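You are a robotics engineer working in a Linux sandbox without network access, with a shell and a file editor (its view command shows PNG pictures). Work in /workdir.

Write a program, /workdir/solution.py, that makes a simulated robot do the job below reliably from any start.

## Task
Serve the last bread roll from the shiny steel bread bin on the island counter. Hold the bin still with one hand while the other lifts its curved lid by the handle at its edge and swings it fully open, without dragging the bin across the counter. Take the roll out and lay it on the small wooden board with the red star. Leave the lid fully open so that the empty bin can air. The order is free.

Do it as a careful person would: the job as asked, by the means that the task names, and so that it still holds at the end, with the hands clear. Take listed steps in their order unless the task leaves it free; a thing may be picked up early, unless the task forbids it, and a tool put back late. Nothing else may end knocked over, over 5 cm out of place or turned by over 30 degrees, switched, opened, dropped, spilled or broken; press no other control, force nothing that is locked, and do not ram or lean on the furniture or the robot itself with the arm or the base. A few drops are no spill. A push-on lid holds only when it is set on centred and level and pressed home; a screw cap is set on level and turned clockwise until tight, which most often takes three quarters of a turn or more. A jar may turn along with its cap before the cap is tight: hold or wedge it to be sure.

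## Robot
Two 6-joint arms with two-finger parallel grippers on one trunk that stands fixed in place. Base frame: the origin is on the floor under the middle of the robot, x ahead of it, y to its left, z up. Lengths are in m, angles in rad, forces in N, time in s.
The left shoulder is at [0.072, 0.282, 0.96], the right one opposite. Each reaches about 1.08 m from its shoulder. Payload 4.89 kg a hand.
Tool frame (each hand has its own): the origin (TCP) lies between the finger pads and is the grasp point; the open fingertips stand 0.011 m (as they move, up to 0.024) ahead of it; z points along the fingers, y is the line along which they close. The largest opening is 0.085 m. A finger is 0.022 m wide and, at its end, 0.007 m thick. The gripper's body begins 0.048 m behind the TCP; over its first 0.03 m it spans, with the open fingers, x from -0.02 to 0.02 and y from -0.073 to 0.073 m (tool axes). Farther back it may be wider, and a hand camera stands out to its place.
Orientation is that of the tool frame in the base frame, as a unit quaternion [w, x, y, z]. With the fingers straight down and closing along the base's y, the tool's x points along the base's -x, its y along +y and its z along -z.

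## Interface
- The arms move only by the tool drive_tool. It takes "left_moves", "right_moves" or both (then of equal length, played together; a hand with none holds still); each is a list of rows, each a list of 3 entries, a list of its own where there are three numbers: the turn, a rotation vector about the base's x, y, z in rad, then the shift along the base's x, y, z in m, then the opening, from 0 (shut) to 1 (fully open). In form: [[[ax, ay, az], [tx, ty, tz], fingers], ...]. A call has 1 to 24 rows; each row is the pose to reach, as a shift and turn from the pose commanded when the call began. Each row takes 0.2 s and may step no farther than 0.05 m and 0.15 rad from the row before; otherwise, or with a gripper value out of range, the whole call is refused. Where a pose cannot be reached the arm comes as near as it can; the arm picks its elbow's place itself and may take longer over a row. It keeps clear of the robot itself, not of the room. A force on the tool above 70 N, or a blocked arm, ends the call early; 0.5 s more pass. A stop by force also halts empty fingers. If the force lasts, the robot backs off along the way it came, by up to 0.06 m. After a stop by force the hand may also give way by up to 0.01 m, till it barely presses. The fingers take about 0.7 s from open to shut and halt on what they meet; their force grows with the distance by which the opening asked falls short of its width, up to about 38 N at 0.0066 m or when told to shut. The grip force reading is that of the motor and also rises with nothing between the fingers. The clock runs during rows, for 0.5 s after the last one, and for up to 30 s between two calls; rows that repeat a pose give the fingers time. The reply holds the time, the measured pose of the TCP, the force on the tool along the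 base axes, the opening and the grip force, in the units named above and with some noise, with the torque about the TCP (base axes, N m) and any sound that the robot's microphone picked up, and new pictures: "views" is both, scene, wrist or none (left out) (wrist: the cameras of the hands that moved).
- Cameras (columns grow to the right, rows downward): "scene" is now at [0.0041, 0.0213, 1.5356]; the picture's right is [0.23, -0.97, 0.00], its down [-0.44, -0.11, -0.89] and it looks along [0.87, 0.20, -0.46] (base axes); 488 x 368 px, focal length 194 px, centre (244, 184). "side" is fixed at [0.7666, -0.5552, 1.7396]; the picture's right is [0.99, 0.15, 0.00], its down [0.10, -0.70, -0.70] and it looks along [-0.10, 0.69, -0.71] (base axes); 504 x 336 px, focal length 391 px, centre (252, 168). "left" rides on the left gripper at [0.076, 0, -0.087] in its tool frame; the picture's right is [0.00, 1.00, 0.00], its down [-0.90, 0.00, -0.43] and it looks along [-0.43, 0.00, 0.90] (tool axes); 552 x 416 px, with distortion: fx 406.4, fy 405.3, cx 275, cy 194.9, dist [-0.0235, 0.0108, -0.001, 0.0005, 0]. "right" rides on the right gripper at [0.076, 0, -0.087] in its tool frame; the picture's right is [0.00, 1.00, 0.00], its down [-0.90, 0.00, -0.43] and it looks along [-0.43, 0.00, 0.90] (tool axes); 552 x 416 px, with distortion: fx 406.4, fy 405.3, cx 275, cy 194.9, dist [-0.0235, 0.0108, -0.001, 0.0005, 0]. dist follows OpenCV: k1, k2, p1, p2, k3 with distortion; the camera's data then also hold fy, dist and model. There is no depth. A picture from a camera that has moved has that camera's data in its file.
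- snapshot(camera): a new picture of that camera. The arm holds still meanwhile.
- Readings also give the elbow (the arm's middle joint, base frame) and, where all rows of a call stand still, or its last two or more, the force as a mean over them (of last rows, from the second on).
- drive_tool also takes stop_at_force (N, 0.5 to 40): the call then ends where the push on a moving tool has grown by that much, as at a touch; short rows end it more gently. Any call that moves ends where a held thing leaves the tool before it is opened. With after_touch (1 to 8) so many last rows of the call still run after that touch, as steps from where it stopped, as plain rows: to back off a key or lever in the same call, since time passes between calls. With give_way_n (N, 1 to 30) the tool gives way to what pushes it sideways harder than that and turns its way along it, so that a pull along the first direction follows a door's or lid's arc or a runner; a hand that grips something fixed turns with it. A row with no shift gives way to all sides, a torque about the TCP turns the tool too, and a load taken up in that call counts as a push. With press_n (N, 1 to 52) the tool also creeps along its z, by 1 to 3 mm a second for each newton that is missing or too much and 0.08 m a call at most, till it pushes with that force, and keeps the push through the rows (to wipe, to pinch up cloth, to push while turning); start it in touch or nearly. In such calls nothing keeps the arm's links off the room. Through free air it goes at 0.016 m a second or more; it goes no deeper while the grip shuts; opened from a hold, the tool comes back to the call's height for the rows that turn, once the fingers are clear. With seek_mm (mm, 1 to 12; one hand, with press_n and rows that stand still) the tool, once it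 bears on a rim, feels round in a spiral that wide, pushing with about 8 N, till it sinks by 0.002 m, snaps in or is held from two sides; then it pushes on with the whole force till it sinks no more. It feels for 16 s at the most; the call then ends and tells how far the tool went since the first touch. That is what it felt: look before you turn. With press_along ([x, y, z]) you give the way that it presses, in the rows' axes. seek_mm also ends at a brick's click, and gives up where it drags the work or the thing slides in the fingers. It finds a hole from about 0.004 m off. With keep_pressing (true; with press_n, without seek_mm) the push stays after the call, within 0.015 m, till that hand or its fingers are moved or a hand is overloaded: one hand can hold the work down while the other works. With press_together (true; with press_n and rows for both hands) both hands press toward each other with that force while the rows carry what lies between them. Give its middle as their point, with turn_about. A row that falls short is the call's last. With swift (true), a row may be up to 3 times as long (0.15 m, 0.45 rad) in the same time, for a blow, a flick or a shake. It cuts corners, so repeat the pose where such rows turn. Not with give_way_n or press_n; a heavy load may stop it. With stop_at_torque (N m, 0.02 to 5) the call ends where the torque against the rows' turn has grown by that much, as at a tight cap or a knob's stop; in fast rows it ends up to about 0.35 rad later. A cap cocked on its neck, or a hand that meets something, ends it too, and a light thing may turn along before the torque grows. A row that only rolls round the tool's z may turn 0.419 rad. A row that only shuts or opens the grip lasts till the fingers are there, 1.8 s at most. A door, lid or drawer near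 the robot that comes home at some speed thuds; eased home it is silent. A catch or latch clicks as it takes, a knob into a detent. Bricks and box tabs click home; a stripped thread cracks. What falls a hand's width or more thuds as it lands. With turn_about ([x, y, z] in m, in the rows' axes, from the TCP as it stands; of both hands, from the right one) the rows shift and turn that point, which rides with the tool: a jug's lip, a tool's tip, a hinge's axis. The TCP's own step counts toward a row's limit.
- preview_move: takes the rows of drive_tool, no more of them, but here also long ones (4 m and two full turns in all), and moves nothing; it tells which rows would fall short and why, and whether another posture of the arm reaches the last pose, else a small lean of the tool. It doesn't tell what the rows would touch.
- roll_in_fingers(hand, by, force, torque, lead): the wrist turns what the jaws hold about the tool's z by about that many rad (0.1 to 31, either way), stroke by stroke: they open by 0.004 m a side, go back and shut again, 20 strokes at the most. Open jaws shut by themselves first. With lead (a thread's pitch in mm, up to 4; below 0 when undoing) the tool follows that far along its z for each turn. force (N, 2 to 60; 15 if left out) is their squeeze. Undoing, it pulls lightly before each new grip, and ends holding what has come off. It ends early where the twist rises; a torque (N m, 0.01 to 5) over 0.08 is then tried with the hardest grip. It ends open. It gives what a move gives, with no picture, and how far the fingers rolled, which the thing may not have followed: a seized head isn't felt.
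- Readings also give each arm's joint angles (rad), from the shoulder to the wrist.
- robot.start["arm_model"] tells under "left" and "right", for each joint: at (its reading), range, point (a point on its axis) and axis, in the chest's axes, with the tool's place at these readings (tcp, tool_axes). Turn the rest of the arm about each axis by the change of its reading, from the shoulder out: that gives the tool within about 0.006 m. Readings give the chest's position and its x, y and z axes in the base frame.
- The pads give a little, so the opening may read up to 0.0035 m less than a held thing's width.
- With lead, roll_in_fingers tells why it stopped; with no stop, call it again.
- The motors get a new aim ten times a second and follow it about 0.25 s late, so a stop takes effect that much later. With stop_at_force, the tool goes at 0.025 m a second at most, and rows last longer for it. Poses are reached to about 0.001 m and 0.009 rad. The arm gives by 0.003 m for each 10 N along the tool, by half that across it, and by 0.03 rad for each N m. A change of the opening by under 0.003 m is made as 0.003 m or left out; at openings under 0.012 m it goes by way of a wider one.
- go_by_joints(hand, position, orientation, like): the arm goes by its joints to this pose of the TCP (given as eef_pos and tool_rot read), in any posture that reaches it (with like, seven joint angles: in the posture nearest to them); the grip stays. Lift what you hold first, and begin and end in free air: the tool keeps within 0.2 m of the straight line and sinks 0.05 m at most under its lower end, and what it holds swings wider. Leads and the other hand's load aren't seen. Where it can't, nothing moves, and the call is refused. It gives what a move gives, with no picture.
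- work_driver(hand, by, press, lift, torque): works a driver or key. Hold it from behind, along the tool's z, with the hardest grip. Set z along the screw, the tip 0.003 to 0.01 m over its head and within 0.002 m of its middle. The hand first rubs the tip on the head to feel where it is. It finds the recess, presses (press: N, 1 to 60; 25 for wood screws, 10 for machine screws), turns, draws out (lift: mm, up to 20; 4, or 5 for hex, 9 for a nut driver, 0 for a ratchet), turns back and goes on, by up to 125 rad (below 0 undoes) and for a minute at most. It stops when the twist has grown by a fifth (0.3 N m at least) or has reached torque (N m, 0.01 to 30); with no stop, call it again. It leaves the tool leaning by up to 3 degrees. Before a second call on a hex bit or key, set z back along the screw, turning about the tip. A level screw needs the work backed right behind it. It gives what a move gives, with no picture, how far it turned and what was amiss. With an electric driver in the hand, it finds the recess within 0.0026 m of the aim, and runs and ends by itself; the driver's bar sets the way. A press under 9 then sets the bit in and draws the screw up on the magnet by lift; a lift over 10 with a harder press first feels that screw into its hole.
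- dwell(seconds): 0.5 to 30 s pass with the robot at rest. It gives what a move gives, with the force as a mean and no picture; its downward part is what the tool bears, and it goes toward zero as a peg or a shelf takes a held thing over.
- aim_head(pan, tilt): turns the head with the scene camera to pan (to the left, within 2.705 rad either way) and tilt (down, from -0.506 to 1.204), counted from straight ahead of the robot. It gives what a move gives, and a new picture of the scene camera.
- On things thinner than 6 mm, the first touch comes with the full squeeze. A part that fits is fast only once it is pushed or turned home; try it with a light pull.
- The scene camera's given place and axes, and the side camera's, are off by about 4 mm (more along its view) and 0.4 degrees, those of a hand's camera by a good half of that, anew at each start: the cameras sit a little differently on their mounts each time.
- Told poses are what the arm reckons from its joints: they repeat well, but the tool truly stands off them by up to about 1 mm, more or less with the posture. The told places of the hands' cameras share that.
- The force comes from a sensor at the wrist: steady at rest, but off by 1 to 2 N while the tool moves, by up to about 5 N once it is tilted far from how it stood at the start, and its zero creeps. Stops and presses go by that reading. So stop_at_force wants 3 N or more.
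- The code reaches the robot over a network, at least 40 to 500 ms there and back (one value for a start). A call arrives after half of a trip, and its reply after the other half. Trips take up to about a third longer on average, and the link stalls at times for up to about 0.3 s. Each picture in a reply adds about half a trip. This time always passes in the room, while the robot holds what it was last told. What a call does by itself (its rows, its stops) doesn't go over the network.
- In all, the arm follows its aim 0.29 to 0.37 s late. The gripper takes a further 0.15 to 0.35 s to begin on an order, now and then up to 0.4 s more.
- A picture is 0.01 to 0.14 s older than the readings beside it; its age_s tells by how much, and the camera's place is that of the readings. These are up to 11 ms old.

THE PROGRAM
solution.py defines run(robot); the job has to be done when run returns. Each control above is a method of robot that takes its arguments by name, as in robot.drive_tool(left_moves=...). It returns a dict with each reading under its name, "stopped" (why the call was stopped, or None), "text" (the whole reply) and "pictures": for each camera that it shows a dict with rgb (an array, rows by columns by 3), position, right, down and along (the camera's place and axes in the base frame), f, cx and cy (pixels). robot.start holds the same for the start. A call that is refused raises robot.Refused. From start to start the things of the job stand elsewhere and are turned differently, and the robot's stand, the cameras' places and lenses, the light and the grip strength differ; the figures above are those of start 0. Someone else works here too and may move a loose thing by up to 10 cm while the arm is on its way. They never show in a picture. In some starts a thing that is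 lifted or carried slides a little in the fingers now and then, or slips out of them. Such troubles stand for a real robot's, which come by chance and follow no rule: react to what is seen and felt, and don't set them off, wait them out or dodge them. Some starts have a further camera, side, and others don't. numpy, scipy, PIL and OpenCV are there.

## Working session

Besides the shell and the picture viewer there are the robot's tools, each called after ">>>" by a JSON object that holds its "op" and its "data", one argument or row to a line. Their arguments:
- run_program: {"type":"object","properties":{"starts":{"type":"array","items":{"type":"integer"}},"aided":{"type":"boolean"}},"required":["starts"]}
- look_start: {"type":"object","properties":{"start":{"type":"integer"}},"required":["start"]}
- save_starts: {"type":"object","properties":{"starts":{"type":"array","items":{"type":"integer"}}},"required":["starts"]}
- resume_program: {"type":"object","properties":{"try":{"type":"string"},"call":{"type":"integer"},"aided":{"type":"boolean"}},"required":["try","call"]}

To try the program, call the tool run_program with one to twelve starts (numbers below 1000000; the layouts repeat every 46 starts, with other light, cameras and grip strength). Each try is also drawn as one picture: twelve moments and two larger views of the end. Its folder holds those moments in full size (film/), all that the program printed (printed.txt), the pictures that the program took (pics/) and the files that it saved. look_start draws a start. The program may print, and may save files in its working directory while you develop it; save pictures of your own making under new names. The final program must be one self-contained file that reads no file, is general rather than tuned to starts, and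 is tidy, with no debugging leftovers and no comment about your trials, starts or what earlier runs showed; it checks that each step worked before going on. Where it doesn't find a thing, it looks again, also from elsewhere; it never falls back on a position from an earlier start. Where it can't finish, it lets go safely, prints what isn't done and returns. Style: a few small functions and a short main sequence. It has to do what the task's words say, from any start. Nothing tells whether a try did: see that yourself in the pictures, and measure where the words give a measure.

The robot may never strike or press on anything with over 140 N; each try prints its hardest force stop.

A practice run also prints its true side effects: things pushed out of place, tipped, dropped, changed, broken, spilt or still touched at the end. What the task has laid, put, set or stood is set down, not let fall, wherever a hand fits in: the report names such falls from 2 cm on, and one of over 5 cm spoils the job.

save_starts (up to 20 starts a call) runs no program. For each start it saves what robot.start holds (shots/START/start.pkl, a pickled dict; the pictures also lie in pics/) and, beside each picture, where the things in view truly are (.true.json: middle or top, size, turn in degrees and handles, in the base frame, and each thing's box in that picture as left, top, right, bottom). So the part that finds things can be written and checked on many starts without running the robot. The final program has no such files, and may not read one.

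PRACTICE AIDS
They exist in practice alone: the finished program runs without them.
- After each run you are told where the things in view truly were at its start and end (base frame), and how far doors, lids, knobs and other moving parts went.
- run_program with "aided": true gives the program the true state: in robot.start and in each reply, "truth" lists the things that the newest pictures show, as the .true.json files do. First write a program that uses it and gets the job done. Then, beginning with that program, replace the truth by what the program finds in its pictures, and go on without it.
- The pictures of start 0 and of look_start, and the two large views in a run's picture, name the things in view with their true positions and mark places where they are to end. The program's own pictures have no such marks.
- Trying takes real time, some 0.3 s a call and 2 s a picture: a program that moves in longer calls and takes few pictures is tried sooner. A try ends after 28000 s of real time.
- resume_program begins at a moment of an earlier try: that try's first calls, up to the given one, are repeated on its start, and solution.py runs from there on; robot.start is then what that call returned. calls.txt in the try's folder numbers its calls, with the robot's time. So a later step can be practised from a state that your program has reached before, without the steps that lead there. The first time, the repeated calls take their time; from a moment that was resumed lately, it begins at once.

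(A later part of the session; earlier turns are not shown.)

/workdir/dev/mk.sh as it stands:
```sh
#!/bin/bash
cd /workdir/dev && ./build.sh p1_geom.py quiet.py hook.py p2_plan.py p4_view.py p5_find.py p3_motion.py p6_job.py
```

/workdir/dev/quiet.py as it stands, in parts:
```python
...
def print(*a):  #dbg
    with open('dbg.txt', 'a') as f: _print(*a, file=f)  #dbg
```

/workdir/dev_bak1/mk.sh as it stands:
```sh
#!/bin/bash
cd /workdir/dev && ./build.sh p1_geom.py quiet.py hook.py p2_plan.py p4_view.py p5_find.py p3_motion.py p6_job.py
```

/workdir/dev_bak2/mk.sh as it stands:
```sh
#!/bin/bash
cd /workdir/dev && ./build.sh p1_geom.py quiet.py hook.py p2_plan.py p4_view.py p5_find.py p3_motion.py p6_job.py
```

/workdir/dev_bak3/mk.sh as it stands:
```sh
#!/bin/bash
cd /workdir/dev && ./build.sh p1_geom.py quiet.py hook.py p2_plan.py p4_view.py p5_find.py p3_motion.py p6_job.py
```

>>> {"op": "run_program", "data": {
  "starts": [970,1021,1068,1116,1163,1210,1258,1306,1353,1400,1447,1496]
}}

```text
start 970: the program ran to its end; ended at 180 s after 85 calls; force stops 0; side effects: none; picture: runs/027_start970/film.png
truly, at the start (base frame, m): bread bin middle [0.812, 0.205, 1.029], turned -147.0 degrees; bread bin lid middle [0.771, 0.268, 1.06], turned to -0.0 degrees (shut 0.0, open 82.0); breakfast board middle [0.676, -0.176, 0.956], turned -98.0 degrees
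truly, at the end (base frame, m): bread bin middle [0.812, 0.205, 1.029], turned -147.0 degrees; bread bin lid middle [0.849, 0.148, 1.065], turned to 82.0 degrees (shut 0.0, open 82.0); bread roll middle [0.68, -0.173, 0.982]; breakfast board middle [0.676, -0.176, 0.956], turned -98.0 degrees
truly, parts that move: bread bin lid turns from 0 (shut) to 82 (open) degrees: -0 at the start, -0 to 82 on the way, 82 at the end; tin cupboard top drawer slides from 0 (shut) to 225 (open) mm: 0 at the start, 0 to 0 on the way, 0 at the end; salad cupboard top drawer slides from 0 (shut) to 225 (open) mm: 0 at the start, 0 to 0 on the way, 0 at the end

start 1021: the program ran to its end; ended at 173 s after 86 calls; force stops 0; side effects: none; picture: runs/027_start1021/film.png
truly, at the start (base frame, m): bread bin middle [0.874, 0.222, 1.029], turned -109.0 degrees; bread bin lid middle [0.803, 0.247, 1.06], turned to -0.0 degrees (shut 0.0, open 82.0); breakfast board middle [0.844, -0.095, 0.956], turned 82.0 degrees
truly, at the end (base frame, m): bread bin middle [0.874, 0.222, 1.029], turned -110.0 degrees; bread bin lid middle [0.939, 0.199, 1.065], turned to 82.0 degrees (shut 0.0, open 82.0); bread roll middle [0.845, -0.097, 0.982]; breakfast board middle [0.844, -0.095, 0.956], turned 82.0 degrees
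truly, parts that move: bread bin lid turns from 0 (shut) to 82 (open) degrees: -0 at the start, -0 to 82 on the way, 82 at the end; tin cupboard top drawer slides from 0 (shut) to 225 (open) mm: 0 at the start, 0 to 0 on the way, 0 at the end; salad cupboard top drawer slides from 0 (shut) to 225 (open) mm: 0 at the start, 0 to 0 on the way, 0 at the end

start 1068: the program ran to its end; ended at 200 s after 92 calls; force stops 0; side effects: none; picture: runs/027_start1068/film.png
truly, at the start (base frame, m): bread bin middle [0.901, 0.169, 1.029], turned -14.0 degrees; bread bin lid middle [0.882, 0.096, 1.06], turned to -0.0 degrees (shut 0.0, open 82.0); breakfast board middle [0.805, -0.16, 0.956], turned 86.0 degrees
truly, at the end (base frame, m): bread bin middle [0.901, 0.169, 1.029], turned -14.0 degrees; bread bin lid middle [0.918, 0.236, 1.066], turned to 82.0 degrees (shut 0.0, open 82.0); bread roll middle [0.807, -0.157, 0.982]; breakfast board middle [0.805, -0.16, 0.956], turned 86.0 degrees
truly, parts that move: bread bin lid turns from 0 (shut) to 82 (open) degrees: -0 at the start, -0 to 82 on the way, 82 at the end; tin cupboard top drawer slides from 0 (shut) to 225 (open) mm: 0 at the start, 0 to 0 on the way, 0 at the end; salad cupboard top drawer slides from 0 (shut) to 225 (open) mm: 0 at the start, 0 to 0 on the way, 0 at the end

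start 1116: the program ran to its end; ended at 175 s after 88 calls; force stops 0; side effects: none; picture: runs/027_start1116/film.png
truly, at the start (base frame, m): bread bin middle [0.827, 0.204, 1.029], turned -166.0 degrees; bread bin lid middle [0.809, 0.277, 1.06], turned to -0.0 degrees (shut 0.0, open 82.0); breakfast board middle [0.776, -0.052, 0.956], turned 81.0 degrees
truly, at the end (base frame, m): bread bin middle [0.827, 0.204, 1.029], turned -166.0 degrees; bread bin lid middle [0.844, 0.137, 1.065], turned to 82.0 degrees (shut 0.0, open 82.0); bread roll middle [0.776, -0.052, 0.982]; breakfast board middle [0.776, -0.052, 0.956], turned 81.0 degrees; apple middle [0.743, -0.33, 0.988], turned 90.0 degrees; apple middle [0.813, -0.289, 0.988], turned 140.0 degrees; fruit bowl middle [0.79, -0.33, 0.993], turned 90.0 degrees
truly, parts that move: bread bin lid turns from 0 (shut) to 82 (open) degrees: -0 at the start, -0 to 82 on the way, 82 at the end; tin cupboard top drawer slides from 0 (shut) to 225 (open) mm: 0 at the start, 0 to 0 on the way, 0 at the end

start 1163: the program ran to its end; ended at 175 s after 87 calls; force stops 0; side effects: none; picture: runs/027_start1163/film.png
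truly, at the start (base frame, m): bread bin middle [0.839, 0.198, 1.029], turned -11.0 degrees; bread bin lid middle [0.825, 0.124, 1.06], turned to -0.0 degrees (shut 0.0, open 82.0); breakfast board middle [0.76, -0.131, 0.956], turned -114.0 degrees
truly, at the end (base frame, m): bread bin middle [0.839, 0.198, 1.029], turned -11.0 degrees; bread bin lid middle [0.852, 0.266, 1.065], turned to 82.0 degrees (shut 0.0, open 82.0); bread roll middle [0.765, -0.13, 0.982]; breakfast board middle [0.76, -0.131, 0.956], turned -114.0 degrees
truly, parts that move: bread bin lid turns from 0 (shut) to 82 (open) degrees: -0 at the start, -0 to 82 on the way, 82 at the end; tin cupboard top drawer slides from 0 (shut) to 225 (open) mm: 0 at the start, 0 to 0 on the way, 0 at the end; salad cupboard top drawer slides from 0 (shut) to 225 (open) mm: 0 at the start, 0 to 0 on the way, 0 at the end

start 1210: the program ran to its end; ended at 166 s after 85 calls; force stops 0; side effects: none; picture: runs/027_start1210/film.png
truly, at the start (base frame, m): bread bin middle [0.796, 0.241, 1.029], turned -143.0 degrees; bread bin lid middle [0.751, 0.301, 1.06], turned to -0.0 degrees (shut 0.0, open 82.0); breakfast board middle [0.884, -0.145, 0.956], turned 95.0 degrees
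truly, at the end (base frame, m): bread bin middle [0.797, 0.242, 1.029], turned -143.0 degrees; bread bin lid middle [0.838, 0.187, 1.065], turned to 82.0 degrees (shut 0.0, open 82.0); bread roll middle [0.885, -0.138, 0.982]; breakfast board middle [0.884, -0.145, 0.956], turned 95.0 degrees
truly, parts that move: bread bin lid turns from 0 (shut) to 82 (open) degrees: -0 at the start, -0 to 82 on the way, 82 at the end; tin cupboard top drawer slides from 0 (shut) to 225 (open) mm: 0 at the start, 0 to 0 on the way, 0 at the end

start 1258: the program ran to its end; ended at 168 s after 84 calls; force stops 0; side effects: none; picture: runs/027_start1258/film.png
truly, at the start (base frame, m): bread bin middle [0.86, 0.15, 1.029], turned -90.0 degrees; bread bin lid middle [0.785, 0.15, 1.06], turned to -0.0 degrees (shut 0.0, open 82.0); breakfast board middle [0.814, -0.093, 0.956], turned 97.0 degrees
truly, at the end (base frame, m): bread bin middle [0.86, 0.15, 1.029], turned -90.0 degrees; bread bin lid middle [0.929, 0.15, 1.065], turned to 82.0 degrees (shut 0.0, open 82.0); bread roll middle [0.819, -0.094, 0.982]; breakfast board middle [0.814, -0.093, 0.956], turned 97.0 degrees
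truly, parts that move: bread bin lid turns from 0 (shut) to 82 (open) degrees: -0 at the start, -0 to 82 on the way, 82 at the end; tin cupboard top drawer slides from 0 (shut) to 225 (open) mm: 0 at the start, 0 to 0 on the way, 0 at the end

start 1306: the program ran to its end; ended at 181 s after 85 calls; force stops 0; side effects: none; picture: runs/027_start1306/film.png
truly, at the start (base frame, m): bread bin middle [0.849, 0.204, 1.029], turned -162.0 degrees; bread bin lid middle [0.826, 0.276, 1.06], turned to -0.0 degrees (shut 0.0, open 82.0); breakfast board middle [0.857, -0.1, 0.956], turned -80.0 degrees
truly, at the end (base frame, m): bread bin middle [0.849, 0.204, 1.029], turned -162.0 degrees; bread bin lid middle [0.87, 0.139, 1.065], turned to 82.0 degrees (shut 0.0, open 82.0); bread roll middle [0.834, -0.104, 0.982]; breakfast board middle [0.857, -0.1, 0.956], turned -80.0 degrees
truly, parts that move: bread bin lid turns from 0 (shut) to 82 (open) degrees: -0 at the start, -0 to 82 on the way, 82 at the end; tin cupboard top drawer slides from 0 (shut) to 225 (open) mm: 0 at the start, 0 to 0 on the way, 0 at the end; salad cupboard top drawer slides from 0 (shut) to 225 (open) mm: 0 at the start, 0 to 0 on the way, 0 at the end

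start 1353: the program ran to its end; ended at 170 s after 89 calls; force stops 0; side effects: none; picture: runs/027_start1353/film.png
truly, at the start (base frame, m): bread bin middle [0.893, 0.192, 1.029], turned -147.0 degrees; bread bin lid middle [0.853, 0.255, 1.06], turned to -0.0 degrees (shut 0.0, open 82.0); breakfast board middle [0.865, -0.123, 0.956], turned -179.0 degrees
truly, at the end (base frame, m): bread bin middle [0.893, 0.192, 1.029], turned -147.0 degrees; bread bin lid middle [0.93, 0.134, 1.065], turned to 82.0 degrees (shut 0.0, open 82.0); bread roll middle [0.866, -0.121, 0.982]; breakfast board middle [0.865, -0.123, 0.956], turned -179.0 degrees
truly, parts that move: bread bin lid turns from 0 (shut) to 82 (open) degrees: -0 at the start, -0 to 82 on the way, 82 at the end; tin cupboard top drawer slides from 0 (shut) to 225 (open) mm: 0 at the start, 0 to 0 on the way, 0 at the end; salad cupboard top drawer slides from 0 (shut) to 225 (open) mm: 0 at the start, 0 to 0 on the way, 0 at the end

start 1400: the program ran to its end; ended at 186 s after 87 calls; force stops 0; side effects: none; picture: runs/027_start1400/film.png
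truly, at the start (base frame, m): bread bin middle [0.848, 0.247, 1.029], turned -110.0 degrees; bread bin lid middle [0.777, 0.273, 1.06], turned to -0.0 degrees (shut 0.0, open 82.0); breakfast board middle [0.859, -0.108, 0.956], turned -109.0 degrees
truly, at the end (base frame, m): bread bin middle [0.848, 0.247, 1.029], turned -110.0 degrees; bread bin lid middle [0.913, 0.224, 1.065], turned to 82.0 degrees (shut 0.0, open 82.0); bread roll middle [0.863, -0.107, 0.982]; breakfast board middle [0.859, -0.108, 0.956], turned -109.0 degrees
truly, parts that move: bread bin lid turns from 0 (shut) to 82 (open) degrees: -0 at the start, -0 to 82 on the way, 82 at the end; tin cupboard top drawer slides from 0 (shut) to 225 (open) mm: 0 at the start, 0 to 0 on the way, 0 at the end

start 1447: the program ran to its end; ended at 177 s after 86 calls; force stops 0; side effects: none; picture: runs/027_start1447/film.png
truly, at the start (base frame, m): bread bin middle [0.842, 0.204, 1.029], turned -60.0 degrees; bread bin lid middle [0.777, 0.167, 1.06], turned to -0.0 degrees (shut 0.0, open 82.0); breakfast board middle [0.888, -0.151, 0.956], turned 95.0 degrees
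truly, at the end (base frame, m): bread bin middle [0.842, 0.204, 1.029], turned -60.0 degrees; bread bin lid middle [0.902, 0.238, 1.065], turned to 82.0 degrees (shut 0.0, open 82.0); bread roll middle [0.891, -0.151, 0.982]; breakfast board middle [0.888, -0.151, 0.956], turned 95.0 degrees
truly, parts that move: bread bin lid turns from 0 (shut) to 82 (open) degrees: -0 at the start, -0 to 82 on the way, 82 at the end; tin cupboard top drawer slides from 0 (shut) to 225 (open) mm: 0 at the start, 0 to 0 on the way, 0 at the end; salad cupboard top drawer slides from 0 (shut) to 225 (open) mm: 0 at the start, 0 to 0 on the way, 0 at the end

start 1496: the program ran to its end; ended at 195 s after 83 calls; force stops 0; side effects: none; picture: runs/027_start1496/film.png
truly, at the start (base frame, m): bread bin middle [0.811, 0.149, 1.029], turned -113.0 degrees; bread bin lid middle [0.742, 0.178, 1.06], turned to -0.0 degrees (shut 0.0, open 82.0); breakfast board middle [0.695, -0.159, 0.956], turned 0.0 degrees
truly, at the end (base frame, m): bread bin middle [0.811, 0.149, 1.029], turned -113.0 degrees; bread bin lid middle [0.875, 0.123, 1.065], turned to 82.0 degrees (shut 0.0, open 82.0); bread roll middle [0.697, -0.155, 0.982]; breakfast board middle [0.695, -0.159, 0.956], turned 0.0 degrees
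truly, parts that move: bread bin lid turns from 0 (shut) to 82 (open) degrees: -0 at the start, -0 to 82 on the way, 82 at the end; tin cupboard top drawer slides from 0 (shut) to 225 (open) mm: 0 at the start, 0 to 0 on the way, 0 at the end
```

```bash
cd /workdir/dev; cp -r /workdir/dev /workdir/dev_bak3; FINAL=1 ./mk.sh; cp ../solution.py /workdir/dev/final_v1.py; grep -n -E "dbg|#dev|print|pickle|open\(|FAULT|truth|import " ../solution.py; awk 'length>120' ../solution.py | wc -l; python3 -c "
import sys; sys.path.insert(0,'/workdir'); import solution; print('imports ok')"; sed -n '/--- the job/,$p' ../solution.py; rm -rf /workdir/__pycache__
```

```text
1020 ../solution.py
7:from collections import namedtuple
8:from functools import lru_cache, partial, reduce
10:import cv2
11:import numpy as np
12:from scipy.spatial.transform import Rotation
1017:        print("Done: the roll lies on the board and the lid is fully open.")
1019:        print(f"Could not {left_to_do}: {reason}")
0
imports ok
# ---------------------------------------------------------------- the job

# For each hand: where its camera stands and the y that it looks at. The later ones serve to look again.
LOOKOUTS = [{"left": ((0.56, 0.3, 1.45), 0.2), "right": ((0.56, -0.2, 1.45), -0.02)},
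            {"left": ((0.58, 0.5, 1.4), 0.35), "right": ((0.56, -0.05, 1.35), -0.05)},
            {"left": ((0.56, 0.1, 1.37), 0.1), "right": ((0.58, -0.4, 1.42), -0.25)}]
FULLY_OPEN = LID_TRAVEL - rad(2)


def stand_back(arms, counter, hands=(*SIDE,), lookout=LOOKOUTS[0]):
    """Bring the hands, open, to where they are clear of everything and overlook the counter."""
    for hand in hands * 2:
        eye, y = lookout[hand]
        p, R = camera_pose(np.array(eye), np.array([0.85, y, HINGE_Z]), [-1, 0, 0])
        if norm(arms.pose(hand)[0] - p) > 0.012:
            if holds_roll(arms, hand):
                here, axes = arms.pose(hand)
                set_down(arms, hand, np.r_[here[:2], counter.height(here) + ROLL_RISE], axes)
            arms.width[hand] = JAW
            arms.travel(hand, p, R, counter.distance)


def survey(arms, counter, lookouts=LOOKOUTS):
    """Find the bin with its lid, the board, the bowl and some bare counter; returns the hands' views."""
    views = []
    for lookout in lookouts:
        stand_back(arms, counter, lookout=lookout)
        views = arms.look() + views
        bin_, board = find_bin(views, counter.bin), find_board(views)
        if bin_ and board:
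            counter.bin, counter.board = bin_, board
            counter.bowl = counter.bowl or find_bowl(views, bin_)
            counter.bare = bare_spots(views[:2], counter)
            return views[:2]
    raise Unfinished("the board is not to be seen" if bin_ else "the bread bin is not to be seen")


def hold_bin(arms, hand, p, R):
    """Press the shut fingertips down on the rim of an end wall. False if they did not meet it."""
    if not (arms.line(hand, p + 0.008 * UP, R, step=0.005, stop_at_force=8) and arms.touch(hand, p - 0.008 * UP, 4)):
        return False
    free, still = arms.force_at_rest(hand), [np.array([part] * 8) for part in arms.aim[hand]]
    arms.follow(hand, *still, press_n=32, press_along=[0, 0, -1], keep_pressing=True)
    return (arms.force_at_rest(hand) - free)[2] > 10


def on_handle(arms, hand):
    """Whether the shut fingers stand as far apart as the handle's bar is thick."""
    return 0.004 < arms.now[hand + "_gripper_width"] < 0.012


def swing_to(arms, hand, bin_, how, last, step, force):
    """Swing the lid on to the angle `last`, or until it resists with that force. False if the handle is not held."""
    arms.grip(hand, 0.014)  # A fresh grip, so that no strain builds up against the hinge.
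    arms.grip(hand, 0)
    if on_handle(arms, hand):
        angles = np.arange(last, bin_.opened + step / 2, -step)[::-1]
        arms.follow(hand, *swing_pose(bin_, *how, angles), stop_at_force=force)
    if not on_handle(arms, hand):
        return False
    p, R = arms.pose(hand)
    front, _, height = bin_.local(p + (fingertip(0.01) - 0.011) * R[:, 2])
    bin_.opened = float(np.clip(np.arctan2(height, front) - BAR_SHUT, 0, LID_TRAVEL))
    return True


def swing_lid(arms, hand, bin_, how, force):
    """Take the handle and swing the lid, in stretches and at last slowly, until its stop is felt."""
    if not arms.line(hand, *swing_pose(bin_, *how, bin_.opened), step=0.004, stop_at_force=6):
        return
    for last in rad([27, 54, 79]):
        if bin_.opened < last - rad(2):
            if not swing_to(arms, hand, bin_, how, last, rad(2), force) or bin_.opened < last - rad(3):
                return
    for share in (0.27, 0.33, 0.4, 0.55, 0.8):
        before = bin_.opened
        if not swing_to(arms, hand, bin_, how, LID_TRAVEL + rad(1.5), rad(0.4), share * force):
            return
        if bin_.opened > LID_TRAVEL - rad(1 if bin_.opened < before + rad(0.4) else 0.3):
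            return


def try_opening(arms, counter, views, force, wary):
    """One hand holds the bin down while the other swings the lid; both end just clear of the bin."""
    cost, holder, opener, hold, swing = plan_opening(counter)
    if cost >= HOPELESS:
        raise Unfinished("the hands cannot reach the bin and its handle together")
    (p, R), (bar_p, bar_R) = hold_pose(counter.bin, *hold), swing_pose(counter.bin, *swing, counter.bin.opened)
    arms.width.update({holder: 0.0, opener: 0.026})
    if not (arms.travel(opener, bar_p - 0.09 * bar_R[:, 2], bar_R, counter.distance)
            and arms.travel(holder, p + 0.06 * UP, R, counter.distance)):
        return
    seen = refit_bin(arms.look([holder, opener]), views, counter.bin)
    if wary and not seen:
        return
    counter.bin = seen or counter.bin
    if hold_bin(arms, holder, *hold_pose(counter.bin, *hold)):
        swing_lid(arms, opener, counter.bin, swing, force)
        arms.grip(opener, 0.022)
        arms.line(opener, arms.aim[opener][0] - 0.05 * arms.aim[opener][1][:, 2])
    arms.line(holder, arms.aim[holder][0] + 0.06 * UP)


def open_bin(arms, counter, enough=FULLY_OPEN):
    """Open the lid, more firmly at each attempt, until the cameras show it fully open; returns the last views."""
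    views = survey(arms, counter)
    for attempt, force in enumerate((15, 15, 20, 28, 40)):
        if counter.bin.opened < FULLY_OPEN:
            try_opening(arms, counter, views, force, wary=attempt < 2)
            views = survey(arms, counter)
    if counter.bin.opened < enough:
        raise Unfinished("the lid is not fully open")
    return views


def locate_roll(arms, counter, views):
    """Look at the roll from close by: where the views suggest it, in the bin, on the board; else survey anew."""
    for lookout in LOOKOUTS[1:] + [None]:
        guess = find_roll(views, counter)
        for target in [thing.centre for thing in (guess, counter.bin, Flat(*counter.board.pose, HINGE_Z)) if thing]:
            looks = {hand: plan_look(hand, target, counter, arms.joints(hand)) for hand in SIDE}
            hand = min(looks, key=lambda hand: looks[hand][0])
            stand_back(arms, counter, (OTHER[hand],))
            if looks[hand][0] < HOPELESS and arms.travel(hand, *looks[hand][1:], counter.distance):
                roll = find_roll(arms.look([hand]), counter)
                if roll:
                    return roll
        if lookout:
            views = survey(arms, counter, [lookout] + LOOKOUTS)
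    raise Unfinished("the roll is not to be seen")


def holds_roll(arms, hand):
    """Whether the fingers, half shut and at rest, feel something between them."""
    return arms.half_shut(hand) and any(arms.rest()[hand + "_finger_force"] > 0.4 for _ in range(3))


def pick_roll(arms, counter, roll, plan, wary):
    """Reach in along the plan's path, take the roll gently and come out again. True if it is then held."""
    hand, path, passed = plan.hand, plan.path, []
    stand_back(arms, counter, (OTHER[hand],))
    if not arms.travel(hand, path[3], plan.R, counter.distance):
        return False
    for k in (2, 1, 0):
        if k == 0 and wary:
            shift = np.abs((find_roll(arms.look([hand]), counter, roll.centre, -1).centre - roll.centre) @ plan.R)
            if (shift > [0.02, 0.008, 0.02]).any():
                break
        passed.append(path[k + 1])
        arms.line(hand, path[k], plan.R, step=0.005, stop_at_force=5)
        if norm(arms.pose(hand)[0] - path[k]) > 0.007:
            break
    else:
        arms.grip(hand, SQUEEZE * 2 * norm(plan.R[:, 1] @ roll.axes * ROLL_HALF))
    for p in reversed(passed):
        arms.line(hand, p, step=0.012)
    return holds_roll(arms, hand)


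def set_down(arms, hand, p, R):
    """Lower the roll from above p until it is borne, let go of it and withdraw. False if nothing bears it."""
    if not arms.line(hand, p + 0.02 * UP, R, step=0.004, stop_at_force=5):
        arms.line(hand, arms.aim[hand][0] + 0.008 * UP)
    borne = arms.touch(hand, p - 0.025 * UP, 3)
    if borne:
        arms.grip(hand, JAW)
    arms.line(hand, above(*arms.aim[hand]), step=0.01)
    return borne


def lay_roll(arms, counter, hand, offset, R, detour):
    """Bring the held roll over the board, check that the board is still there, and set the roll down."""
    for _ in range(3):
        spots = landing_spots(counter, detour)
        (p,), (drop_R,), (cost,) = plan_drop(hand, offset[None], R[None], spots, counter.distance)
        if cost >= HOPELESS or not arms.travel(hand, above(p, drop_R), drop_R, counter.distance, 0.025):
            return False
        if not holds_roll(arms, hand):
            return False
        board = find_board(arms.look(), counter.board)
        if board is counter.board:
            return set_down(arms, hand, p, drop_R)
        if not board:
            return False
        counter.board = board
    return False


def move_roll(arms, counter, roll, wary):
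    """Carry the roll to the board or, if no hand can, to where the other one can take it. True if it was set down."""
    detour = 3 if counter.bin.holds(roll.centre) else 50
    plan = plan_carry(roll, landing_spots(counter), counter)
    if plan.cost > detour:
        plan = plan_carry(roll, landing_spots(counter, detour), counter)
    if plan.cost >= HOPELESS:
        raise Unfinished("no hand can take the roll where it lies")
    if not pick_roll(arms, counter, roll, plan, wary):
        return False
    if lay_roll(arms, counter, plan.hand, plan.path[0] - roll.centre, plan.R, detour):
        return True
    if holds_roll(arms, plan.hand) and arms.travel(plan.hand, plan.path[3], plan.R, counter.distance):
        for p in plan.path[2:0:-1]:
            arms.line(plan.hand, p, step=0.005, stop_at_force=5)
        set_down(arms, plan.hand, plan.path[0], plan.R)
    return False


def serve_roll(arms, counter, views):
    """Move the roll until it has been set down and is seen lying well on the board."""
    laid = False
    for attempt in range(7):
        roll = locate_roll(arms, counter, views)
        if laid and counter.on_board(roll.centre, 0.025):
            return
        laid = attempt < 6 and move_roll(arms, counter, roll, wary=attempt < 2)
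        views = survey(arms, counter)
    raise Unfinished("the roll is not on the board")


def run(robot):
    arms, counter = Arms(robot), Counter()
    left_to_do = "open the lid and lay the roll on the board"
    try:
        views = open_bin(arms, counter, enough=rad(75))
        left_to_do = "lay the roll on the board"
        serve_roll(arms, counter, views)
        left_to_do = "leave the lid fully open"
        open_bin(arms, counter)
        print("Done: the roll lies on the board and the lid is fully open.")
    except (Unfinished, robot.Refused) as reason:
        print(f"Could not {left_to_do}: {reason}")
        stand_back(arms, counter)
```

>>> {"op": "run_program", "data": {
  "starts": [34,35,36,37,38,39,40,41,42,43,44,45]
}}

```text
start 34: the program ran to its end; ended at 154 s after 79 calls; force stops 0; side effects: none; picture: runs/028_start34/film.png
truly, at the start (base frame, m): bread bin middle [0.914, 0.219, 1.029], turned -109.0 degrees; bread bin lid middle [0.843, 0.243, 1.06], turned to -0.0 degrees (shut 0.0, open 82.0); breakfast board middle [0.851, -0.126, 0.956], turned -121.0 degrees
truly, at the end (base frame, m): bread bin middle [0.914, 0.219, 1.029], turned -109.0 degrees; bread bin lid middle [0.979, 0.197, 1.065], turned to 82.0 degrees (shut 0.0, open 82.0); bread roll middle [0.848, -0.129, 0.982]; breakfast board middle [0.851, -0.126, 0.956], turned -121.0 degrees
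truly, parts that move: bread bin lid turns from 0 (shut) to 82 (open) degrees: -0 at the start, -0 to 82 on the way, 82 at the end; tin cupboard top drawer slides from 0 (shut) to 225 (open) mm: 0 at the start, 0 to 0 on the way, 0 at the end
Done: the roll lies on the board and the lid is fully open.

start 35: the program ran to its end; ended at 157 s after 79 calls; force stops 0; side effects: none; picture: runs/028_start35/film.png
truly, at the start (base frame, m): bread bin middle [0.833, 0.146, 1.029], turned -83.0 degrees; bread bin lid middle [0.759, 0.137, 1.06], turned to -0.0 degrees (shut 0.0, open 82.0); breakfast board middle [0.806, -0.155, 0.956], turned -102.0 degrees
truly, at the end (base frame, m): bread bin middle [0.833, 0.146, 1.029], turned -83.0 degrees; bread bin lid middle [0.901, 0.155, 1.065], turned to 82.0 degrees (shut 0.0, open 82.0); bread roll middle [0.809, -0.156, 0.982]; breakfast board middle [0.806, -0.155, 0.956], turned -102.0 degrees
truly, parts that move: bread bin lid turns from 0 (shut) to 82 (open) degrees: -0 at the start, -0 to 82 on the way, 82 at the end; tin cupboard top drawer slides from 0 (shut) to 225 (open) mm: 0 at the start, 0 to 0 on the way, 0 at the end
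Done: the roll lies on the board and the lid is fully open.

start 36: the program ran to its end; ended at 170 s after 78 calls; force stops 0; side effects: none; picture: runs/028_start36/film.png
truly, at the start (base frame, m): bread bin middle [0.91, 0.236, 1.029], turned -103.0 degrees; bread bin lid middle [0.837, 0.253, 1.06], turned to -0.0 degrees (shut 0.0, open 82.0); breakfast board middle [0.847, -0.076, 0.956], turned 79.0 degrees
truly, at the end (base frame, m): bread bin middle [0.91, 0.236, 1.029], turned -103.0 degrees; bread bin lid middle [0.977, 0.221, 1.065], turned to 82.0 degrees (shut 0.0, open 82.0); bread roll middle [0.848, -0.079, 0.982]; breakfast board middle [0.847, -0.076, 0.956], turned 79.0 degrees
truly, parts that move: bread bin lid turns from 0 (shut) to 82 (open) degrees: -0 at the start, -0 to 82 on the way, 82 at the end; tin cupboard top drawer slides from 0 (shut) to 225 (open) mm: 0 at the start, 0 to 0 on the way, 0 at the end; salad cupboard top drawer slides from 0 (shut) to 225 (open) mm: 0 at the start, 0 to 0 on the way, 0 at the end
Done: the roll lies on the board and the lid is fully open.

start 37: the program ran to its end; ended at 158 s after 79 calls; force stops 0; side effects: none; picture: runs/028_start37/film.png
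truly, at the start (base frame, m): bread bin middle [0.86, 0.2, 1.029], turned -90.0 degrees; bread bin lid middle [0.785, 0.2, 1.06], turned to -0.0 degrees (shut 0.0, open 82.0); breakfast board middle [0.705, -0.069, 0.956], turned -76.0 degrees
truly, at the end (base frame, m): bread bin middle [0.86, 0.2, 1.029], turned -90.0 degrees; bread bin lid middle [0.929, 0.2, 1.065], turned to 82.0 degrees (shut 0.0, open 82.0); bread roll middle [0.708, -0.069, 0.982]; breakfast board middle [0.705, -0.069, 0.956], turned -76.0 degrees; apple middle [0.743, -0.33, 0.988], turned 90.0 degrees; apple middle [0.813, -0.289, 0.988], turned 140.0 degrees; fruit bowl middle [0.79, -0.33, 0.993], turned 90.0 degrees
truly, parts that move: bread bin lid turns from 0 (shut) to 82 (open) degrees: -0 at the start, -0 to 82 on the way, 82 at the end; tin cupboard top drawer slides from 0 (shut) to 225 (open) mm: 0 at the start, 0 to 0 on the way, 0 at the end
Done: the roll lies on the board and the lid is fully open.

start 38: the program ran to its end; ended at 184 s after 82 calls; force stops 0; side effects: none; picture: runs/028_start38/film.png
truly, at the start (base frame, m): bread bin middle [0.825, 0.195, 1.029], turned -123.0 degrees; bread bin lid middle [0.762, 0.236, 1.06], turned to -0.0 degrees (shut 0.0, open 82.0); breakfast board middle [0.917, -0.119, 0.956], turned 2.0 degrees
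truly, at the end (base frame, m): bread bin middle [0.828, 0.201, 1.029], turned -123.0 degrees; bread bin lid middle [0.886, 0.163, 1.065], turned to 82.0 degrees (shut 0.0, open 82.0); bread roll middle [0.92, -0.14, 0.982]; breakfast board middle [0.917, -0.119, 0.956], turned 2.0 degrees
truly, parts that move: bread bin lid turns from 0 (shut) to 82 (open) degrees: -0 at the start, -0 to 82 on the way, 82 at the end; tin cupboard top drawer slides from 0 (shut) to 225 (open) mm: 0 at the start, 0 to 0 on the way, 0 at the end
Done: the roll lies on the board and the lid is fully open.

start 39: the program ran to its end; ended at 165 s after 81 calls; force stops 0; side effects: none; picture: runs/028_start39/film.png
truly, at the start (base frame, m): bread bin middle [0.96, 0.15, 1.029], turned -90.0 degrees; bread bin lid middle [0.885, 0.15, 1.06], turned to -0.0 degrees (shut 0.0, open 82.0); breakfast board middle [0.867, -0.092, 0.956], turned 88.0 degrees
truly, at the end (base frame, m): bread bin middle [0.96, 0.15, 1.029], turned -90.0 degrees; bread bin lid middle [1.029, 0.15, 1.065], turned to 82.0 degrees (shut 0.0, open 82.0); bread roll middle [0.868, -0.089, 0.982]; breakfast board middle [0.867, -0.092, 0.956], turned 88.0 degrees
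truly, parts that move: bread bin lid turns from 0 (shut) to 82 (open) degrees: -0 at the start, -0 to 82 on the way, 82 at the end; tin cupboard top drawer slides from 0 (shut) to 225 (open) mm: 0 at the start, 0 to 0 on the way, 0 at the end
Done: the roll lies on the board and the lid is fully open.

start 40: the program ran to its end; ended at 184 s after 80 calls; force stops 0; side effects: none; picture: runs/028_start40/film.png
truly, at the start (base frame, m): bread bin middle [0.853, 0.18, 1.029], turned -81.0 degrees; bread bin lid middle [0.779, 0.169, 1.06], turned to -0.0 degrees (shut 0.0, open 82.0); breakfast board middle [0.844, -0.102, 0.956], turned 101.0 degrees
truly, at the end (base frame, m): bread bin middle [0.853, 0.18, 1.029], turned -81.0 degrees; bread bin lid middle [0.921, 0.191, 1.065], turned to 82.0 degrees (shut 0.0, open 82.0); bread roll middle [0.85, -0.102, 0.982]; breakfast board middle [0.844, -0.102, 0.956], turned 101.0 degrees
truly, parts that move: bread bin lid turns from 0 (shut) to 82 (open) degrees: -0 at the start, -0 to 82 on the way, 82 at the end; tin cupboard top drawer slides from 0 (shut) to 225 (open) mm: 0 at the start, 0 to 0 on the way, 0 at the end
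Done: the roll lies on the board and the lid is fully open.

start 41: the program ran to its end; ended at 162 s after 79 calls; force stops 0; side effects: none; picture: runs/028_start41/film.png
truly, at the start (base frame, m): bread bin middle [0.875, 0.174, 1.029], turned -108.0 degrees; bread bin lid middle [0.803, 0.197, 1.06], turned to -0.0 degrees (shut 0.0, open 82.0); breakfast board middle [0.824, -0.193, 0.956], turned 95.0 degrees
truly, at the end (base frame, m): bread bin middle [0.875, 0.174, 1.029], turned -108.0 degrees; bread bin lid middle [0.94, 0.153, 1.065], turned to 82.0 degrees (shut 0.0, open 82.0); bread roll middle [0.828, -0.191, 0.982]; breakfast board middle [0.824, -0.193, 0.956], turned 95.0 degrees
truly, parts that move: bread bin lid turns from 0 (shut) to 82 (open) degrees: -0 at the start, -0 to 82 on the way, 82 at the end; tin cupboard top drawer slides from 0 (shut) to 225 (open) mm: 0 at the start, 0 to 0 on the way, 0 at the end; salad cupboard top drawer slides from 0 (shut) to 225 (open) mm: 0 at the start, 0 to 0 on the way, 0 at the end
Done: the roll lies on the board and the lid is fully open.

start 42: the program ran to its end; ended at 219 s after 113 calls; force stops 0; side effects: none; picture: runs/028_start42/film.png
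truly, at the start (base frame, m): bread bin middle [0.825, 0.216, 1.029], turned -162.0 degrees; bread bin lid middle [0.802, 0.288, 1.06], turned to -0.0 degrees (shut 0.0, open 82.0); breakfast board middle [0.98, -0.069, 0.956], turned -5.0 degrees
truly, at the end (base frame, m): bread bin middle [0.825, 0.216, 1.029], turned -162.0 degrees; bread bin lid middle [0.846, 0.15, 1.065], turned to 82.0 degrees (shut 0.0, open 82.0); bread roll middle [0.98, -0.069, 0.982]; breakfast board middle [0.98, -0.069, 0.956], turned -5.0 degrees; apple middle [0.793, -0.33, 0.988], turned 90.0 degrees
truly, parts that move: bread bin lid turns from 0 (shut) to 82 (open) degrees: -0 at the start, -0 to 82 on the way, 82 at the end; tin cupboard top drawer slides from 0 (shut) to 225 (open) mm: 0 at the start, 0 to 0 on the way, 0 at the end
Done: the roll lies on the board and the lid is fully open.

start 43: the program ran to its end; ended at 169 s after 82 calls; force stops 0; side effects: none; picture: runs/028_start43/film.png
truly, at the start (base frame, m): bread bin middle [0.841, 0.216, 1.029], turned -117.0 degrees; bread bin lid middle [0.774, 0.251, 1.06], turned to -0.0 degrees (shut 0.0, open 82.0); breakfast board middle [0.918, -0.111, 0.956], turned 148.0 degrees
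truly, at the end (base frame, m): bread bin middle [0.841, 0.216, 1.029], turned -118.0 degrees; bread bin lid middle [0.902, 0.184, 1.065], turned to 82.0 degrees (shut 0.0, open 82.0); bread roll middle [0.918, -0.107, 0.982]; breakfast board middle [0.918, -0.111, 0.956], turned 148.0 degrees
truly, parts that move: bread bin lid turns from 0 (shut) to 82 (open) degrees: -0 at the start, -0 to 82 on the way, 82 at the end; tin cupboard top drawer slides from 0 (shut) to 225 (open) mm: 0 at the start, 0 to 0 on the way, 0 at the end
Done: the roll lies on the board and the lid is fully open.

start 44: the program ran to its end; ended at 181 s after 79 calls; force stops 0; side effects: none; picture: runs/028_start44/film.png
truly, at the start (base frame, m): bread bin middle [0.91, 0.2, 1.029], turned -90.0 degrees; bread bin lid middle [0.835, 0.2, 1.06], turned to -0.0 degrees (shut 0.0, open 82.0); breakfast board middle [0.805, -0.092, 0.956], turned 84.0 degrees
truly, at the end (base frame, m): bread bin middle [0.91, 0.2, 1.029], turned -90.0 degrees; bread bin lid middle [0.979, 0.2, 1.065], turned to 82.0 degrees (shut 0.0, open 82.0); bread roll middle [0.807, -0.094, 0.982]; breakfast board middle [0.805, -0.092, 0.956], turned 84.0 degrees; apple middle [0.793, -0.33, 0.988], turned 90.0 degrees
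truly, parts that move: bread bin lid turns from 0 (shut) to 82 (open) degrees: -0 at the start, -0 to 82 on the way, 82 at the end; tin cupboard top drawer slides from 0 (shut) to 225 (open) mm: 0 at the start, 0 to 0 on the way, 0 at the end; salad cupboard top drawer slides from 0 (shut) to 225 (open) mm: 0 at the start, 0 to 0 on the way, 0 at the end
Done: the roll lies on the board and the lid is fully open.

start 45: the program ran to its end; ended at 167 s after 80 calls; force stops 0; side effects: none; picture: runs/028_start45/film.png
truly, at the start (base frame, m): bread bin middle [0.759, 0.122, 1.029], turned -120.0 degrees; bread bin lid middle [0.694, 0.159, 1.06], turned to -0.0 degrees (shut 0.0, open 82.0); breakfast board middle [0.751, -0.179, 0.956], turned 73.0 degrees
truly, at the end (base frame, m): bread bin middle [0.759, 0.122, 1.029], turned -120.0 degrees; bread bin lid middle [0.819, 0.088, 1.065], turned to 82.0 degrees (shut 0.0, open 82.0); bread roll middle [0.734, -0.17, 0.982]; breakfast board middle [0.751, -0.179, 0.956], turned 73.0 degrees
truly, parts that move: bread bin lid turns from 0 (shut) to 82 (open) degrees: -0 at the start, -0 to 82 on the way, 82 at the end; tin cupboard top drawer slides from 0 (shut) to 225 (open) mm: 0 at the start, 0 to 0 on the way, 0 at the end; salad cupboard top drawer slides from 0 (shut) to 225 (open) mm: 0 at the start, 0 to 0 on the way, 0 at the end
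Done: the roll lies on the board and the lid is fully open.
```

View /workdir/runs/028_start38/film.png

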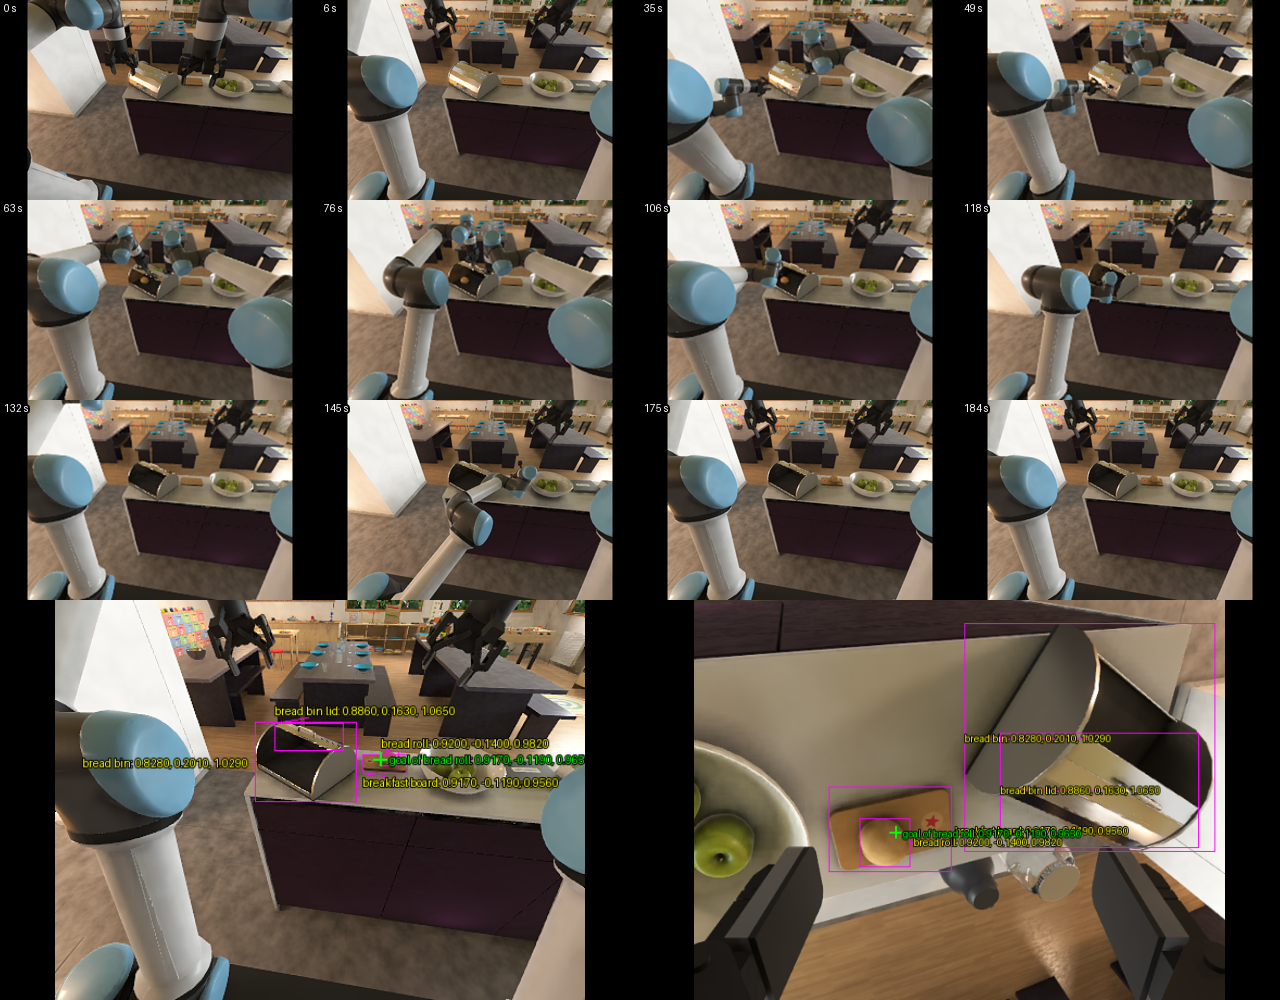

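View /workdir/runs/028_start42/film.png

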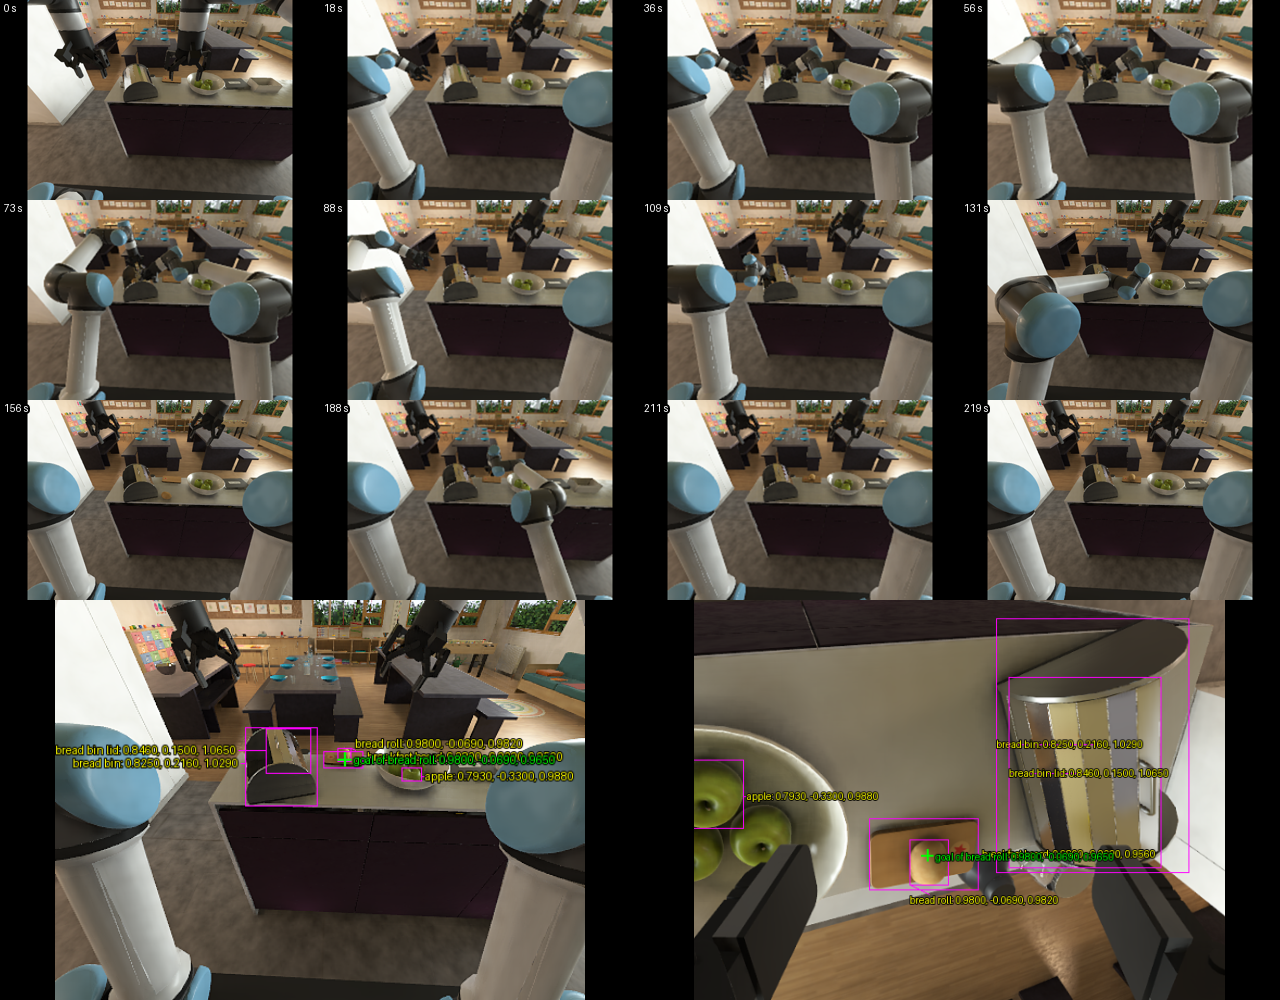

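```bash
cat /workdir/runs/028_start38/calls.txt | xargs; ls /workdir/runs/028_start38/pics /workdir/runs/028_start38/film | xargs
```

```text
1 2.2 s drive_tool 2 4.9 s drive_tool 3 5.1 s snapshot 4 5.5 s snapshot 5 5.8 s snapshot 6 6.1 s snapshot 7 21.4 s drive_tool 8 22.6 s drive_tool 9 26.1 s drive_tool 10 26.3 s snapshot 11 26.6 s snapshot 12 30.2 s drive_tool 13 31.4 s dwell 14 34.6 s drive_tool 15 35.8 s dwell 16 37.5 s drive_tool 17 38.7 s dwell 18 41.2 s drive_tool 19 42.4 s dwell 20 48.8 s drive_tool 21 50.3 s drive_tool 22 51.7 s drive_tool 23 55.5 s drive_tool 24 57.0 s drive_tool 25 58.6 s drive_tool 26 62.5 s drive_tool 27 64.0 s drive_tool 28 65.5 s drive_tool 29 69.2 s drive_tool 30 70.6 s drive_tool 31 72.4 s drive_tool 32 75.8 s drive_tool 33 77.1 s drive_tool 34 78.6 s drive_tool 35 80.3 s drive_tool 36 85.8 s drive_tool 37 89.2 s drive_tool 38 89.4 s snapshot 39 89.7 s snapshot 40 90.1 s snapshot 41 90.4 s snapshot 42 94.1 s drive_tool 43 94.3 s snapshot 44 105.6 s drive_tool 45 108.3 s drive_tool 46 111.7 s drive_tool 47 114.6 s drive_tool 48 114.8 s snapshot 49 117.8 s drive_tool 50 119.5 s drive_tool 51 121.1 s drive_tool 52 123.0 s drive_tool 53 125.0 s drive_tool 54 126.2 s dwell 55 132.1 s drive_tool 56 137.8 s drive_tool 57 143.2 s drive_tool 58 144.4 s dwell 59 144.6 s snapshot 60 144.9 s snapshot 61 145.2 s snapshot 62 145.5 s snapshot 63 149.3 s drive_tool 64 150.5 s dwell 65 156.1 s drive_tool 66 157.3 s dwell 67 159.0 s drive_tool 68 161.1 s drive_tool 69 166.9 s drive_tool 70 172.7 s drive_tool 71 174.2 s drive_tool 72 174.4 s snapshot 73 174.7 s snapshot 74 175.0 s snapshot 75 175.3 s snapshot 76 179.7 s drive_tool 77 179.8 s snapshot 78 183.1 s drive_tool 79 183.2 s snapshot 80 183.6 s snapshot 81 183.9 s snapshot 82 184.2 s snapshot
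/workdir/runs/028_start38/film: 00_0s.png 01_6s.png 02_35s.png 03_49s.png 04_63s.png 05_76s.png 06_106s.png 07_118s.png 08_132s.png 09_145s.png 10_175s.png 11_184s.png /workdir/runs/028_start38/pics: 000_left.json 000_left.png 000_right.json 000_right.png 000_scene.json 000_scene.png 000_side.json 000_side.png 003_left.json 003_left.png 005_right.json 005_right.png 006_scene.json 006_scene.png 007_side.json 007_side.png 012_right.json 012_right.png 013_left.json 013_left.png 049_left.json 049_left.png 050_right.json 050_right.png 051_scene.json 051_scene.png 052_side.json 052_side.png 054_left.json 054_left.png 061_left.json 061_left.png 076_left.json 076_left.png 077_right.json 077_right.png 078_scene.json 078_scene.png 079_side.json 079_side.png 091_left.json 091_left.png 092_right.json 092_right.png 093_scene.json 093_scene.png 094_side.json 094_side.png 096_right.json 096_right.png 098_left.json 098_left.png 099_right.json 099_right.png 100_scene.json 100_scene.png 101_side.json 101_side.png
```

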